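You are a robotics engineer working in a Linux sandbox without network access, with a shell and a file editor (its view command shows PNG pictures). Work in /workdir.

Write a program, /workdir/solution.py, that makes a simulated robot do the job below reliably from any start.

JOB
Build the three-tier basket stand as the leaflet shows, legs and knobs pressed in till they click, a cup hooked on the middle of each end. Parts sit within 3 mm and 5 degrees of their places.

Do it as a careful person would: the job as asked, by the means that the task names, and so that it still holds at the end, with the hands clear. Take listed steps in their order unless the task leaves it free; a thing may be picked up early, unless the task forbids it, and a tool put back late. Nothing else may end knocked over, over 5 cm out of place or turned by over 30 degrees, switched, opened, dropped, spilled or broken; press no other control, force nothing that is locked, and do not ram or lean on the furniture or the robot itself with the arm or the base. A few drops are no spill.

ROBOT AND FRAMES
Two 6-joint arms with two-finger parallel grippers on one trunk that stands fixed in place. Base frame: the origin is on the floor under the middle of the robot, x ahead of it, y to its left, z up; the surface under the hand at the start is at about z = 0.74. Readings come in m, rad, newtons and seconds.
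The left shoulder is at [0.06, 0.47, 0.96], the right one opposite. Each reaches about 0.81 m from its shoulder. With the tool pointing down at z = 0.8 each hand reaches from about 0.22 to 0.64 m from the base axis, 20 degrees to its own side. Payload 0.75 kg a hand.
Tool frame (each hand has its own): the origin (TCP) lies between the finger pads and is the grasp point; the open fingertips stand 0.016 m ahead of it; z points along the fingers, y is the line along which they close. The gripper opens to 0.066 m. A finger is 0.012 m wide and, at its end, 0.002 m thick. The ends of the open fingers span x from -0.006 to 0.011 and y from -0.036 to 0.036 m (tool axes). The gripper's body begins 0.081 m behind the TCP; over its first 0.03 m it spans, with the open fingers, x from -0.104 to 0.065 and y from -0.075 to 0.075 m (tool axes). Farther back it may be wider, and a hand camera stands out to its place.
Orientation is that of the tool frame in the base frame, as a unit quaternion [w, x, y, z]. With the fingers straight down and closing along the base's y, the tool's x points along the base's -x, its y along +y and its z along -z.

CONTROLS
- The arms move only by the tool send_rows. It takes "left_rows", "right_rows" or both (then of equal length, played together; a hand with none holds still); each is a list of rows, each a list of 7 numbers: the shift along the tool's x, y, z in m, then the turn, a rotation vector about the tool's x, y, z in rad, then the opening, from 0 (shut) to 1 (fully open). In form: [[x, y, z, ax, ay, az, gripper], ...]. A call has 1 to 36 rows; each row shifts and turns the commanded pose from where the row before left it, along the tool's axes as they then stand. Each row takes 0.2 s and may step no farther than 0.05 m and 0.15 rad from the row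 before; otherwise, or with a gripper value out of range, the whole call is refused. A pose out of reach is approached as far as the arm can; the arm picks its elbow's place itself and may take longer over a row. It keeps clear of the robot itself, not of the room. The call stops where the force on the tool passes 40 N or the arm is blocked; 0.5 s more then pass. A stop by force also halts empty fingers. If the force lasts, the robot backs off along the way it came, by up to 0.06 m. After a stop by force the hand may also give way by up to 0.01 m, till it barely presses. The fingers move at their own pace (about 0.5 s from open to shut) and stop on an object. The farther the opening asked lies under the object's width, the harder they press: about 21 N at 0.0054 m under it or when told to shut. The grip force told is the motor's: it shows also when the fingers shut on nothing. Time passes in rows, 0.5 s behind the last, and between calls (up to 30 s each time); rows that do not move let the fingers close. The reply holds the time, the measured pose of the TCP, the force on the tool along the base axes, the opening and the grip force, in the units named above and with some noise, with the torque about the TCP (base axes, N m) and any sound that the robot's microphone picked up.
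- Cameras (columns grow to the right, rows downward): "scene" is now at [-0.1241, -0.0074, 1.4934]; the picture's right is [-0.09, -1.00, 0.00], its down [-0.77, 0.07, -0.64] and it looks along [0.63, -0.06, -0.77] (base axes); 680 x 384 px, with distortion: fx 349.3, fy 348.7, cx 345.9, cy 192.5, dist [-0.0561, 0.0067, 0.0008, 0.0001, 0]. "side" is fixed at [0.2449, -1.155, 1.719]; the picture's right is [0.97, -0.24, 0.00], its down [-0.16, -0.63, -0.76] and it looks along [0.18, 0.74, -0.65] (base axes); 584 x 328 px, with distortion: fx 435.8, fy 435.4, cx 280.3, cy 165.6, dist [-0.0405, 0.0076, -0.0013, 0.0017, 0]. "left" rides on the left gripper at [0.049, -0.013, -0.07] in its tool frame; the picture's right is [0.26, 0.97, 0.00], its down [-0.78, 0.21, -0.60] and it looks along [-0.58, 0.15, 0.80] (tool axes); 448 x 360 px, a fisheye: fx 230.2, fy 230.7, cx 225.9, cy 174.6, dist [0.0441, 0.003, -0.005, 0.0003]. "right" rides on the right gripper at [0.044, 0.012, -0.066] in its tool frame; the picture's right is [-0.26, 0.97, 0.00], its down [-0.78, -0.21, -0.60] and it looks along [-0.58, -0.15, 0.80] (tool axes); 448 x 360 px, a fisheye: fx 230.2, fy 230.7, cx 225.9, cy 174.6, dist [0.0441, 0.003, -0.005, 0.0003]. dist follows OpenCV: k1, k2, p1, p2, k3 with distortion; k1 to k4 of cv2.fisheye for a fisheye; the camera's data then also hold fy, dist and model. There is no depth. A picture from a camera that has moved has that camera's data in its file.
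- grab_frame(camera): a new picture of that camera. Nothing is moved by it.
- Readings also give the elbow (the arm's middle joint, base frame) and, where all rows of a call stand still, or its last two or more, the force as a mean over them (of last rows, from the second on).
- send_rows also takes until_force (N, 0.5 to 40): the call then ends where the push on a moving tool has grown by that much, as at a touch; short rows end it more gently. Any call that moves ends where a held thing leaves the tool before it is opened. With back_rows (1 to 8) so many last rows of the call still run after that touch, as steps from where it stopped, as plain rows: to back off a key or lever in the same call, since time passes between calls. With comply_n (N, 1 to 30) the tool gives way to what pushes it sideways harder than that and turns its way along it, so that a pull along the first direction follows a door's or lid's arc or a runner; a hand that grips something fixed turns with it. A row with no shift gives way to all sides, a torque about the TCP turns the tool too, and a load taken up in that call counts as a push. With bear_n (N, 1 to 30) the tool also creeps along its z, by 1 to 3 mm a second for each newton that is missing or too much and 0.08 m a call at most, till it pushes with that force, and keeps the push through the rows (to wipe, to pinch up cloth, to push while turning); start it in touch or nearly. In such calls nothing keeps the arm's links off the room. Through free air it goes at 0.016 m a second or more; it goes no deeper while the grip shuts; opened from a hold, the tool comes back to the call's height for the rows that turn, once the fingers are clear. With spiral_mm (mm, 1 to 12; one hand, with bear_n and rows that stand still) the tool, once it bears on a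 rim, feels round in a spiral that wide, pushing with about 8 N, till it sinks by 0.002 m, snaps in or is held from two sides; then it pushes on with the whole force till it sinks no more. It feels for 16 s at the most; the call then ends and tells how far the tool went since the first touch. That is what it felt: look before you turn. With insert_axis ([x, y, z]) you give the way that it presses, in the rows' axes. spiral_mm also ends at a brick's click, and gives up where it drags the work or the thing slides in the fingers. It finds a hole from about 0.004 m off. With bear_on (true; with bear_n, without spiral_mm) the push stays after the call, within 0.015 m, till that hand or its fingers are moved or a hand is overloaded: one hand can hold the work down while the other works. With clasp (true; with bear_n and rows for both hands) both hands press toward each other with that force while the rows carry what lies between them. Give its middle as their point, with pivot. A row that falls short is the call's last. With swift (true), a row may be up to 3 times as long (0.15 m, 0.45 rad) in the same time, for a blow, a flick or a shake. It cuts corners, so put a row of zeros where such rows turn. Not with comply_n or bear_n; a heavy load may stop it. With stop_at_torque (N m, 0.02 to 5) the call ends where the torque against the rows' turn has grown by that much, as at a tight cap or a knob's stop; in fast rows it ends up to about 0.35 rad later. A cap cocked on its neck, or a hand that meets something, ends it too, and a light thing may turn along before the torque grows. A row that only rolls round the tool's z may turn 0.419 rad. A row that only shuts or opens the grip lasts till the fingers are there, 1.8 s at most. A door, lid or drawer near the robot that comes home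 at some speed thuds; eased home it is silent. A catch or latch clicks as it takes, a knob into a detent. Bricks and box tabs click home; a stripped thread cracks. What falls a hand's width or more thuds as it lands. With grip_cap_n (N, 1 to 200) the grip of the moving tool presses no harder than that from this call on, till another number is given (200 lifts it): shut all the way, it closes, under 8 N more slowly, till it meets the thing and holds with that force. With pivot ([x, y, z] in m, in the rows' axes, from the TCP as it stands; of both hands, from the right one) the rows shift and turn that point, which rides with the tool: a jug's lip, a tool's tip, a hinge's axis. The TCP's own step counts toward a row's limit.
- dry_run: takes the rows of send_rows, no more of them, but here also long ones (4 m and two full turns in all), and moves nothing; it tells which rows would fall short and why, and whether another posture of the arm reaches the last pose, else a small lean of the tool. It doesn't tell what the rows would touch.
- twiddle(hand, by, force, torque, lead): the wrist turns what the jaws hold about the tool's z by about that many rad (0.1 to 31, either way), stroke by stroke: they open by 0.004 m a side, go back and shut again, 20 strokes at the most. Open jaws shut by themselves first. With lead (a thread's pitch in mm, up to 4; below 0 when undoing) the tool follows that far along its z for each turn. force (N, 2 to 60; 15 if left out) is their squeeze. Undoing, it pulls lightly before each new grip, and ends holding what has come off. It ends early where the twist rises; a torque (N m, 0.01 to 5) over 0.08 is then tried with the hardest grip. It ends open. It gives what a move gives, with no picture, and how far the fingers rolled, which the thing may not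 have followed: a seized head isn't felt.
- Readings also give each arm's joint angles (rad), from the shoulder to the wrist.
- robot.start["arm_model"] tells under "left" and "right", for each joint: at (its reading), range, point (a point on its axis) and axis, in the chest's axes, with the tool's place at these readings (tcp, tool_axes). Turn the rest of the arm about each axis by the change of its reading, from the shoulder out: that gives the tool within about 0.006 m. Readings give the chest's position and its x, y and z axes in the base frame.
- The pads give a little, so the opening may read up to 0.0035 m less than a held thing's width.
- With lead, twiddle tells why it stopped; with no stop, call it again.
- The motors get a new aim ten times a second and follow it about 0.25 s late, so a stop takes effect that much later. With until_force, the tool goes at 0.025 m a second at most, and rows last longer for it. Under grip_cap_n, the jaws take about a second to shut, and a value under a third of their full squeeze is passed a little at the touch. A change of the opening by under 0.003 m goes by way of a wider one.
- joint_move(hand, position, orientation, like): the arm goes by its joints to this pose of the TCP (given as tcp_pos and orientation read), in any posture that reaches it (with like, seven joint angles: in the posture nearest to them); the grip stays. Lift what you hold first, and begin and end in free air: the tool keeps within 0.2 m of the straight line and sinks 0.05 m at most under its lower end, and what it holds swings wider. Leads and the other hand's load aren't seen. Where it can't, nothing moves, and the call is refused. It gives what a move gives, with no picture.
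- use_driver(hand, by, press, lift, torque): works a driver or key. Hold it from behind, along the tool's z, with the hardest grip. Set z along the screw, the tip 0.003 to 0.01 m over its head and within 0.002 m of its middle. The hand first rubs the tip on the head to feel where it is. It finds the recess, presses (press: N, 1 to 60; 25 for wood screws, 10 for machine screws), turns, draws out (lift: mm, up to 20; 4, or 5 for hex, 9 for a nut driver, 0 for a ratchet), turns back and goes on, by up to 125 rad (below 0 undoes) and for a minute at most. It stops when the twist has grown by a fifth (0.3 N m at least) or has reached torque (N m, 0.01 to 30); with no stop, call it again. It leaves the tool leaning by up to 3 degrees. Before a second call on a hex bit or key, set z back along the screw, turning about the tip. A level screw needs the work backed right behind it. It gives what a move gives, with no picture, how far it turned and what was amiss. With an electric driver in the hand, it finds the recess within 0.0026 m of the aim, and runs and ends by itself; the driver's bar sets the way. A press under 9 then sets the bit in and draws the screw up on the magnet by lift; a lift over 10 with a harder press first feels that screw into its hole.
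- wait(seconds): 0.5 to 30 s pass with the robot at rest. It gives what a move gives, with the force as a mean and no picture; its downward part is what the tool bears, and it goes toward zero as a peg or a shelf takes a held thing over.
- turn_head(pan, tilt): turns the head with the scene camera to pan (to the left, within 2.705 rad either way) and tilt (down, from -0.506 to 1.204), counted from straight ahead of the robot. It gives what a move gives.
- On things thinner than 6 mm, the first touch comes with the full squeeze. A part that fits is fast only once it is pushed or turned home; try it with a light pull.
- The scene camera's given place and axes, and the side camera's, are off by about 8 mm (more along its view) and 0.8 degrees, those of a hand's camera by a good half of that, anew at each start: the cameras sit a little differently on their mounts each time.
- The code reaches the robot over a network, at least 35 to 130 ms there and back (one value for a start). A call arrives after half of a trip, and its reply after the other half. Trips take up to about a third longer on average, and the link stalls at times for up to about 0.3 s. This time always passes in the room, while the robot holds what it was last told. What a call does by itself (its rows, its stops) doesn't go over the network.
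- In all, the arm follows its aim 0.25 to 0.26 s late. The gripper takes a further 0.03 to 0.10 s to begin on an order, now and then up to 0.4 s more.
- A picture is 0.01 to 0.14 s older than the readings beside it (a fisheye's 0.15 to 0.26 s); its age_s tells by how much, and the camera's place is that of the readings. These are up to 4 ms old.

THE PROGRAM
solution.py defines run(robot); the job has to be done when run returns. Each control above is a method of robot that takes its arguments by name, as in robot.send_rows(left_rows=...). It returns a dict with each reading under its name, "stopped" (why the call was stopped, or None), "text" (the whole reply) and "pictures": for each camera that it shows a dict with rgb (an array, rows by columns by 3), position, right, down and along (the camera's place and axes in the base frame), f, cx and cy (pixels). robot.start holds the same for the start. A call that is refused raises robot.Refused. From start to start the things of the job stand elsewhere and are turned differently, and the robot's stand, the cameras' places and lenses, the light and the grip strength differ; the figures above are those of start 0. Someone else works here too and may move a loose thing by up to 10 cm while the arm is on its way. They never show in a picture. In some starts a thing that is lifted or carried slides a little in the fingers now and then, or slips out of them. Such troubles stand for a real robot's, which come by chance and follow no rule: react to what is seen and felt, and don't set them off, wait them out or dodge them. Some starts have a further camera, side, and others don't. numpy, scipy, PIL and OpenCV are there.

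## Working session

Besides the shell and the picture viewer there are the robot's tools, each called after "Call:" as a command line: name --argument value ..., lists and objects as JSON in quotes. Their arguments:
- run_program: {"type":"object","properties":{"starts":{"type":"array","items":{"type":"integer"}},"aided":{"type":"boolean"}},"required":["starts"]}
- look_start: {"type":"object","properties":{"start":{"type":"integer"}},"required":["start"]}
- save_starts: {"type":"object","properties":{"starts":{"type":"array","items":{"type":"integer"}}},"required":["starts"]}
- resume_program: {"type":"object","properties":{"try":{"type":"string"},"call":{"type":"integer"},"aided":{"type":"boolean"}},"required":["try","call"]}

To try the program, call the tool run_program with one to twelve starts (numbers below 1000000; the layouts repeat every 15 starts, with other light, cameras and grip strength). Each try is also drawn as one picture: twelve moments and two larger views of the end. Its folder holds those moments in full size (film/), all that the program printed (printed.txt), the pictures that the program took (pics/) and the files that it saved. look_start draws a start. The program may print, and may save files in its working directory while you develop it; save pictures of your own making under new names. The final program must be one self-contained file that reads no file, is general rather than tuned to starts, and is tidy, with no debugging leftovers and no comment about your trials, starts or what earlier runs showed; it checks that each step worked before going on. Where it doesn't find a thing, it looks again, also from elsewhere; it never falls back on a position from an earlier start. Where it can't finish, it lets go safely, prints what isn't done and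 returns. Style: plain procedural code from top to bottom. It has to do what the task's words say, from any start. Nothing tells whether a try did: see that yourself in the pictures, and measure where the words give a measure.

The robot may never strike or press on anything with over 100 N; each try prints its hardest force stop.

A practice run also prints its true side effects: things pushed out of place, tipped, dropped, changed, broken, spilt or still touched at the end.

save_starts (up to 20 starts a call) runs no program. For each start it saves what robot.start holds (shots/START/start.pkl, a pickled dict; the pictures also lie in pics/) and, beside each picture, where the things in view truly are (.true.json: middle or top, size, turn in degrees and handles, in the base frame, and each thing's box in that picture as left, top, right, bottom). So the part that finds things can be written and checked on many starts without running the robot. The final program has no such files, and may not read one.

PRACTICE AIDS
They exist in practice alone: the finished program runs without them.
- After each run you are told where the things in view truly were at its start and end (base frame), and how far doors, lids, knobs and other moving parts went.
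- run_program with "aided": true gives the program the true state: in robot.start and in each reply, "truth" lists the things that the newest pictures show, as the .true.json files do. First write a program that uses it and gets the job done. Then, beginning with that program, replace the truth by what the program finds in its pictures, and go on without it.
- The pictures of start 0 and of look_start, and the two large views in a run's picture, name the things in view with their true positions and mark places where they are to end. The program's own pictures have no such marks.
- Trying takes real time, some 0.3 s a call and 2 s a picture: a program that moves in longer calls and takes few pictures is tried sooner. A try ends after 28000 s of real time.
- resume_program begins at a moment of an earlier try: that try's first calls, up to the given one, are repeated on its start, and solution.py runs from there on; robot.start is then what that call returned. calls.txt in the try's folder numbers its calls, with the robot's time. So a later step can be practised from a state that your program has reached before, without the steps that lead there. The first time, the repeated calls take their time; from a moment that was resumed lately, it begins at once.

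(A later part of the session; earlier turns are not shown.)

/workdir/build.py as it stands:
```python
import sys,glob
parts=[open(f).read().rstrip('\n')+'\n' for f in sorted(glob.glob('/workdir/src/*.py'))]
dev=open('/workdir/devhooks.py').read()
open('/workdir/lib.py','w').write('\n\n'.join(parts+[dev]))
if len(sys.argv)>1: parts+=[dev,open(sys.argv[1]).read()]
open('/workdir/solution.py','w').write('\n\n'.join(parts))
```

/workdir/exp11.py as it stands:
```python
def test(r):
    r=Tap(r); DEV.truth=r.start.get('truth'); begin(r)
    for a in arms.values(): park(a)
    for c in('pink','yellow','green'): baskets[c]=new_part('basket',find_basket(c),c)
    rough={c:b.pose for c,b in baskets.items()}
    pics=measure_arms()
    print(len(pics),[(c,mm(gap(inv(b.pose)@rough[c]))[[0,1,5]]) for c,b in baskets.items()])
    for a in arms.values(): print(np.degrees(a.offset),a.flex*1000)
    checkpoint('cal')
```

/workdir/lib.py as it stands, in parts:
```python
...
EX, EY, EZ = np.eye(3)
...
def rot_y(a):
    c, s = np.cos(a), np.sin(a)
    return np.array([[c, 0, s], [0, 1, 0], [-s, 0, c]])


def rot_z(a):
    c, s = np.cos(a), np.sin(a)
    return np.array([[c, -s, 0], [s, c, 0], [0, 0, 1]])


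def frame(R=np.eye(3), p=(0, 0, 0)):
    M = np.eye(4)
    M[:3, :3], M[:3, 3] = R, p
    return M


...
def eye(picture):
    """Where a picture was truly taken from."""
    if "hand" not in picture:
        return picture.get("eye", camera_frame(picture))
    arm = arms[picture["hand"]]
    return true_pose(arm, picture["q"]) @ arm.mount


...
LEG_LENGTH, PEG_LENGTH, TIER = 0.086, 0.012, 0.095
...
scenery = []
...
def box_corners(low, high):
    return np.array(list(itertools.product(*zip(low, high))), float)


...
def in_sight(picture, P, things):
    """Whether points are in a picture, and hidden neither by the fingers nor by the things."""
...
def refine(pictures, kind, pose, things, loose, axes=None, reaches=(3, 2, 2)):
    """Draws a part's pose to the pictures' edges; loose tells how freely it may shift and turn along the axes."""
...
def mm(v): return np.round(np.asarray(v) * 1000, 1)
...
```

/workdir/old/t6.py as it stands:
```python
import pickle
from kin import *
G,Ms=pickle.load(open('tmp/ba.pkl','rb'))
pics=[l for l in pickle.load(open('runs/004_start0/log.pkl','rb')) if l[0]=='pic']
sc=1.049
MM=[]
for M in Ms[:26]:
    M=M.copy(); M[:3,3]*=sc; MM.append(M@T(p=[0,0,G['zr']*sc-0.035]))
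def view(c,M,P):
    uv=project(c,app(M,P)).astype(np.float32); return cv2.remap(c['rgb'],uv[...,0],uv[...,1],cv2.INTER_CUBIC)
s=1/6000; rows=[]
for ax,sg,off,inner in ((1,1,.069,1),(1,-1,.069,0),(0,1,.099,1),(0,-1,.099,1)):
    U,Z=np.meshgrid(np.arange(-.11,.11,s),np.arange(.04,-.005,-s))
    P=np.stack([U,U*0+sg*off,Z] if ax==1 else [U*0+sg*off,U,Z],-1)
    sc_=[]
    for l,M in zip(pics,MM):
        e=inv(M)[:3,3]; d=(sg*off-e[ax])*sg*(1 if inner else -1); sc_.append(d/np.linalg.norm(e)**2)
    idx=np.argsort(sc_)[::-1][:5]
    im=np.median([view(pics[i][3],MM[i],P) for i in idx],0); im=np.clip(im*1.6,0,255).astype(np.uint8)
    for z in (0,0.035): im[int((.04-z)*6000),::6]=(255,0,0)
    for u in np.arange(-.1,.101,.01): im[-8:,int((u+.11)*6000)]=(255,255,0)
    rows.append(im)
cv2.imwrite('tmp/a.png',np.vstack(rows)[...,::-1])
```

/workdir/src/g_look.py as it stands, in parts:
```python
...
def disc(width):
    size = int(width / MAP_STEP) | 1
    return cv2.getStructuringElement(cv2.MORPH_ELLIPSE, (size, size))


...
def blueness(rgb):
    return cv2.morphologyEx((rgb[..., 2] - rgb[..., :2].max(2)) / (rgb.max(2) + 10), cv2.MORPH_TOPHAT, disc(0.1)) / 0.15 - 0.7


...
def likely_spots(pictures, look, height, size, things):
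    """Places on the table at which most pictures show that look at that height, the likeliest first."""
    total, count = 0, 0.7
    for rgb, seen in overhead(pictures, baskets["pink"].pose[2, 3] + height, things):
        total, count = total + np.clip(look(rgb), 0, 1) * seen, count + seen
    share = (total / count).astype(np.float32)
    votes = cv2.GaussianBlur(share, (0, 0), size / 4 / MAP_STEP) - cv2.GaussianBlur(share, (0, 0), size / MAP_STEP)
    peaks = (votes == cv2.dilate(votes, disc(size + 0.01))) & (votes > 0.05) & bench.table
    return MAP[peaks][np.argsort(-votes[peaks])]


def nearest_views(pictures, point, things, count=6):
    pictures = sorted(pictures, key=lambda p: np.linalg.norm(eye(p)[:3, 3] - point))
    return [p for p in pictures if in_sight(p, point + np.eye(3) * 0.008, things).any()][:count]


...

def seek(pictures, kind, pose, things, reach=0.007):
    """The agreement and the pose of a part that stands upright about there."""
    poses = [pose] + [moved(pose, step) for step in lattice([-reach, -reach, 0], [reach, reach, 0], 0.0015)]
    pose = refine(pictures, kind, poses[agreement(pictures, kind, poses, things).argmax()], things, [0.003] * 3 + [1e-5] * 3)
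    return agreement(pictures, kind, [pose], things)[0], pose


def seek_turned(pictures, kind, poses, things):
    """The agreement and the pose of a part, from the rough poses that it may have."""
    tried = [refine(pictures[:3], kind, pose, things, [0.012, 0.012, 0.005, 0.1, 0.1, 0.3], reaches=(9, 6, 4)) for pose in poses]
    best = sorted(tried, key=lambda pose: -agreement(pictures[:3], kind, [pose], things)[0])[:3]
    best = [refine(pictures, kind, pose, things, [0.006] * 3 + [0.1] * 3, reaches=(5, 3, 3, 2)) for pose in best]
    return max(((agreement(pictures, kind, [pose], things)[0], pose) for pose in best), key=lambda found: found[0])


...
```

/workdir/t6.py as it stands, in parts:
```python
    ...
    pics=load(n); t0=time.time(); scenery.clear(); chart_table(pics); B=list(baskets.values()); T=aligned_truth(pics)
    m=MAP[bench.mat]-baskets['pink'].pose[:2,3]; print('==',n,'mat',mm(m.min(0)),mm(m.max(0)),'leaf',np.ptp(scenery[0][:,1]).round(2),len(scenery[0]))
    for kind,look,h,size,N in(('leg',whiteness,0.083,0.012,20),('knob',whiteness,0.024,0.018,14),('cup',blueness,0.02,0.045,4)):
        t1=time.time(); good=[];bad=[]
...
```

View /workdir/tmp/m.png

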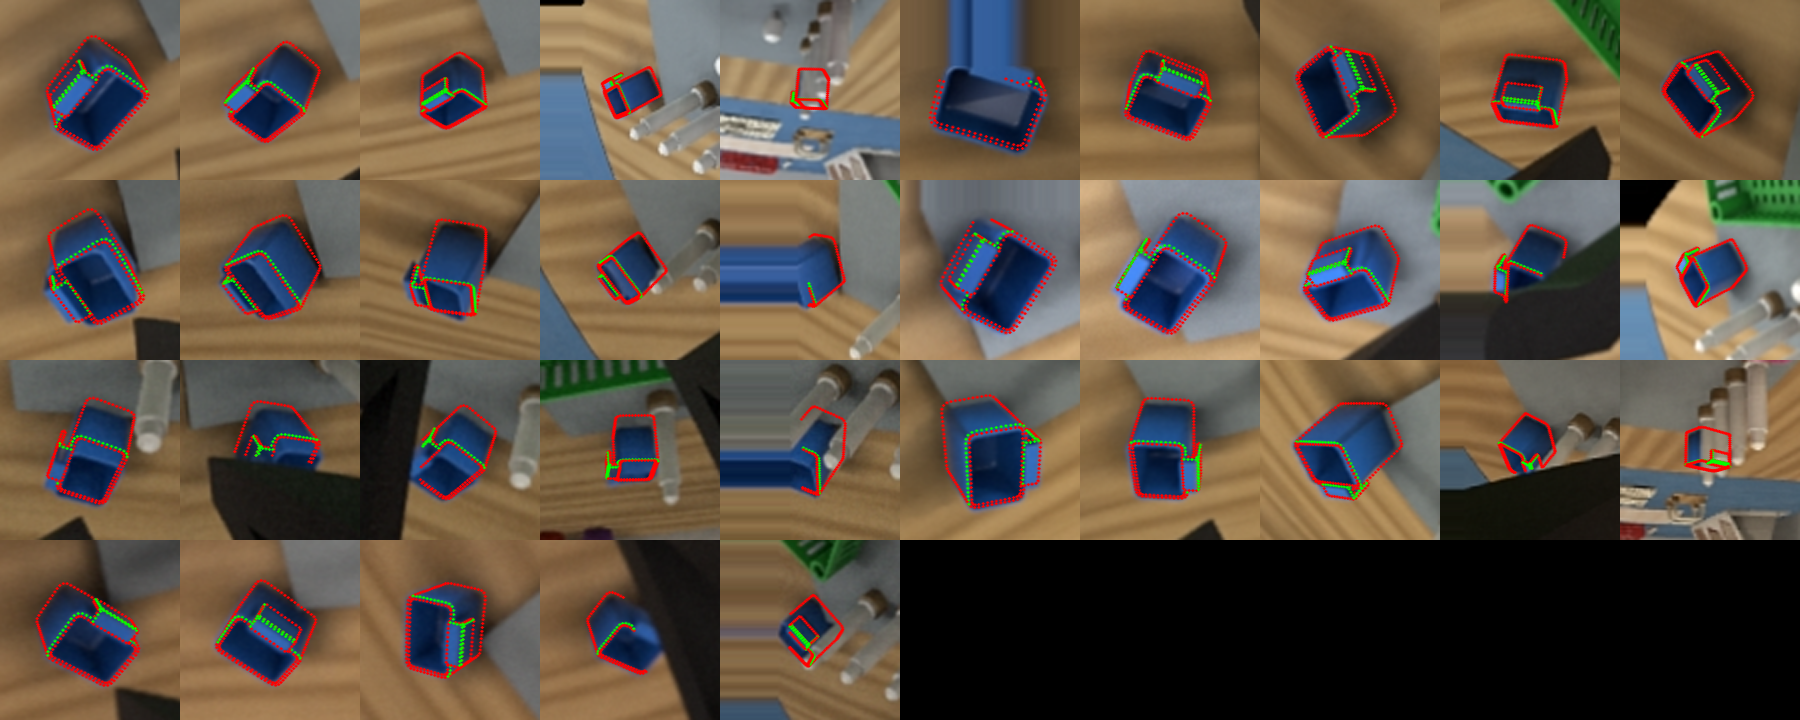

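```bash
cd /workdir && python3 - <<'E'
s=open('/workdir/src/g_look.py').read()
s=s.replace('''cv2.morphologyEx((rgb[..., 2] - rgb[..., :2].max(2)) / (rgb.max(2) + 10), cv2.MORPH_TOPHAT, disc(0.1)) / 0.15 - 0.7''','''((rgb[..., 2] - rgb[..., :2].max(2)) / (rgb.max(2) + 10) - 0.12) / 0.1''')
s=s.replace("share = (total / count).astype(np.float32)","share = (total / count).astype(np.float32) ** 2").replace("(votes > 0.05)","(votes > 0.015)")
s=s.replace('''    pictures = sorted(pictures, key=lambda p: np.linalg.norm(eye(p)[:3, 3] - point))
    return [p for p in pictures if in_sight(p, point + np.eye(3) * 0.008, things).any()][:count]''','''    def distance(picture):
        return np.linalg.norm(eye(picture)[:3, 3] - point)

    around = point + box_corners([-0.008] * 3, [0.008] * 3)
    return [p for p in sorted(pictures, key=distance) if distance(p) < 0.48 and in_sight(p, around, things).sum() > 4][:count]''')
s=s.replace('''    best = [refine(pictures, kind, pose, things, [0.006] * 3''','''    best += [pose @ HALF_TURNS[kind] for pose in best]
    best = [refine(pictures, kind, pose, things, [0.006] * 3''').replace("[0])[:3]\n","[0])[:2]\n")
s=s.replace('''def seek(pictures,''','''HALF_TURNS = {"cup": frame(rot_z(np.pi)), "leg": frame(rot_y(np.pi), LEG_LENGTH * EZ), "knob": frame(rot_y(np.pi), 0.04 * EZ)}


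def seek(pictures,''')
open('/workdir/src/g_look.py','w').write(s)
s=open('t6.py').read()
s=s.replace("(('leg',whiteness,0.083,0.012,20),('knob',whiteness,0.024,0.018,14),('cup',blueness,0.02,0.045,4))","(('cup',blueness,0.02,0.045,4),)").replace("; print('==',n,'mat',mm(m.min(0)),mm(m.max(0)),'leaf',np.ptp(scenery[0][:,1]).round(2),len(scenery[0]))","; print(n,end=' ')")
open('t6.py','w').write(s)
E
python3 build.py exp11.py; (python3 t6.py 0 1 2 3 4 5 6 7 > tmp/a.txt & python3 t6.py 8 9 10 11 12 13 14 > tmp/b.txt; wait); cat tmp/a.txt tmp/b.txt
```

```text
0 cup 2 0:0.83(3,-0)yaw0 tilt2/0 1:0.80(2,3)yaw0 tilt1/0 | bad 0.20 0.30 4s
1 cup 2 0:0.77(1,2)yaw-0 tilt12/10 1:0.82(2,1)yaw1 tilt1/0 | bad 0.15 0.16 4s
2 cup 2 0:0.81(2,1)yaw-0 tilt2/0 1:0.79(1,1)yaw-1 tilt2/0 | bad 0.18 0.22 4s
3 cup 2 0:0.78(0,-0)yaw1 tilt4/0 1:0.79(2,1)yaw-0 tilt3/0 | bad 0.14 0.14 4s
4 cup 2 0:0.81(1,4)yaw1 tilt2/0 1:0.81(2,0)yaw1 tilt1/0 | bad 0.15 0.19 3s
5 cup 2 0:0.76(3,0)yaw2 tilt17/16 1:0.74(3,-5)yaw1 tilt15/11 | bad 0.17 0.18 3s
6 cup 2 0:0.75(1,2)yaw-1 tilt3/0 1:0.78(1,3)yaw-2 tilt2/0 | bad 0.16 0.24 4s
7 cup 2 0:0.83(2,2)yaw0 tilt1/0 1:0.82(2,1)yaw-0 tilt2/0 | bad 0.16 0.16 3s
8 cup 2 0:0.81(1,2)yaw1 tilt2/0 1:0.82(1,3)yaw-0 tilt1/0 | bad 0.18 0.21 4s
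9 cup 2 0:0.83(0,3)yaw-0 tilt1/0 1:0.80(1,-0)yaw-1 tilt14/15 | bad 0.13 0.16 5s
10 cup 2 0:0.84(1,6)yaw-0 tilt1/0 1:0.76(2,2)yaw-1 tilt3/0 | bad 0.18 0.20 3s
11 cup 2 0:0.80(2,2)yaw0 tilt12/12 1:0.78(2,2)yaw-1 tilt1/0 | bad 0.14 0.18 4s
12 cup 2 0:0.81(1,3)yaw0 tilt1/0 1:0.79(1,1)yaw-0 tilt20/18 | bad 0.13 0.17 5s
13 cup 2 0:0.84(0,3)yaw1 tilt2/0 1:0.68(1,1)yaw2 tilt13/11 | bad 0.20 0.24 3s
14 cup 2 0:0.81(1,3)yaw0 tilt13/11 1:0.78(4,-0)yaw2 tilt1/0 | bad 0.19 0.19 3s
```

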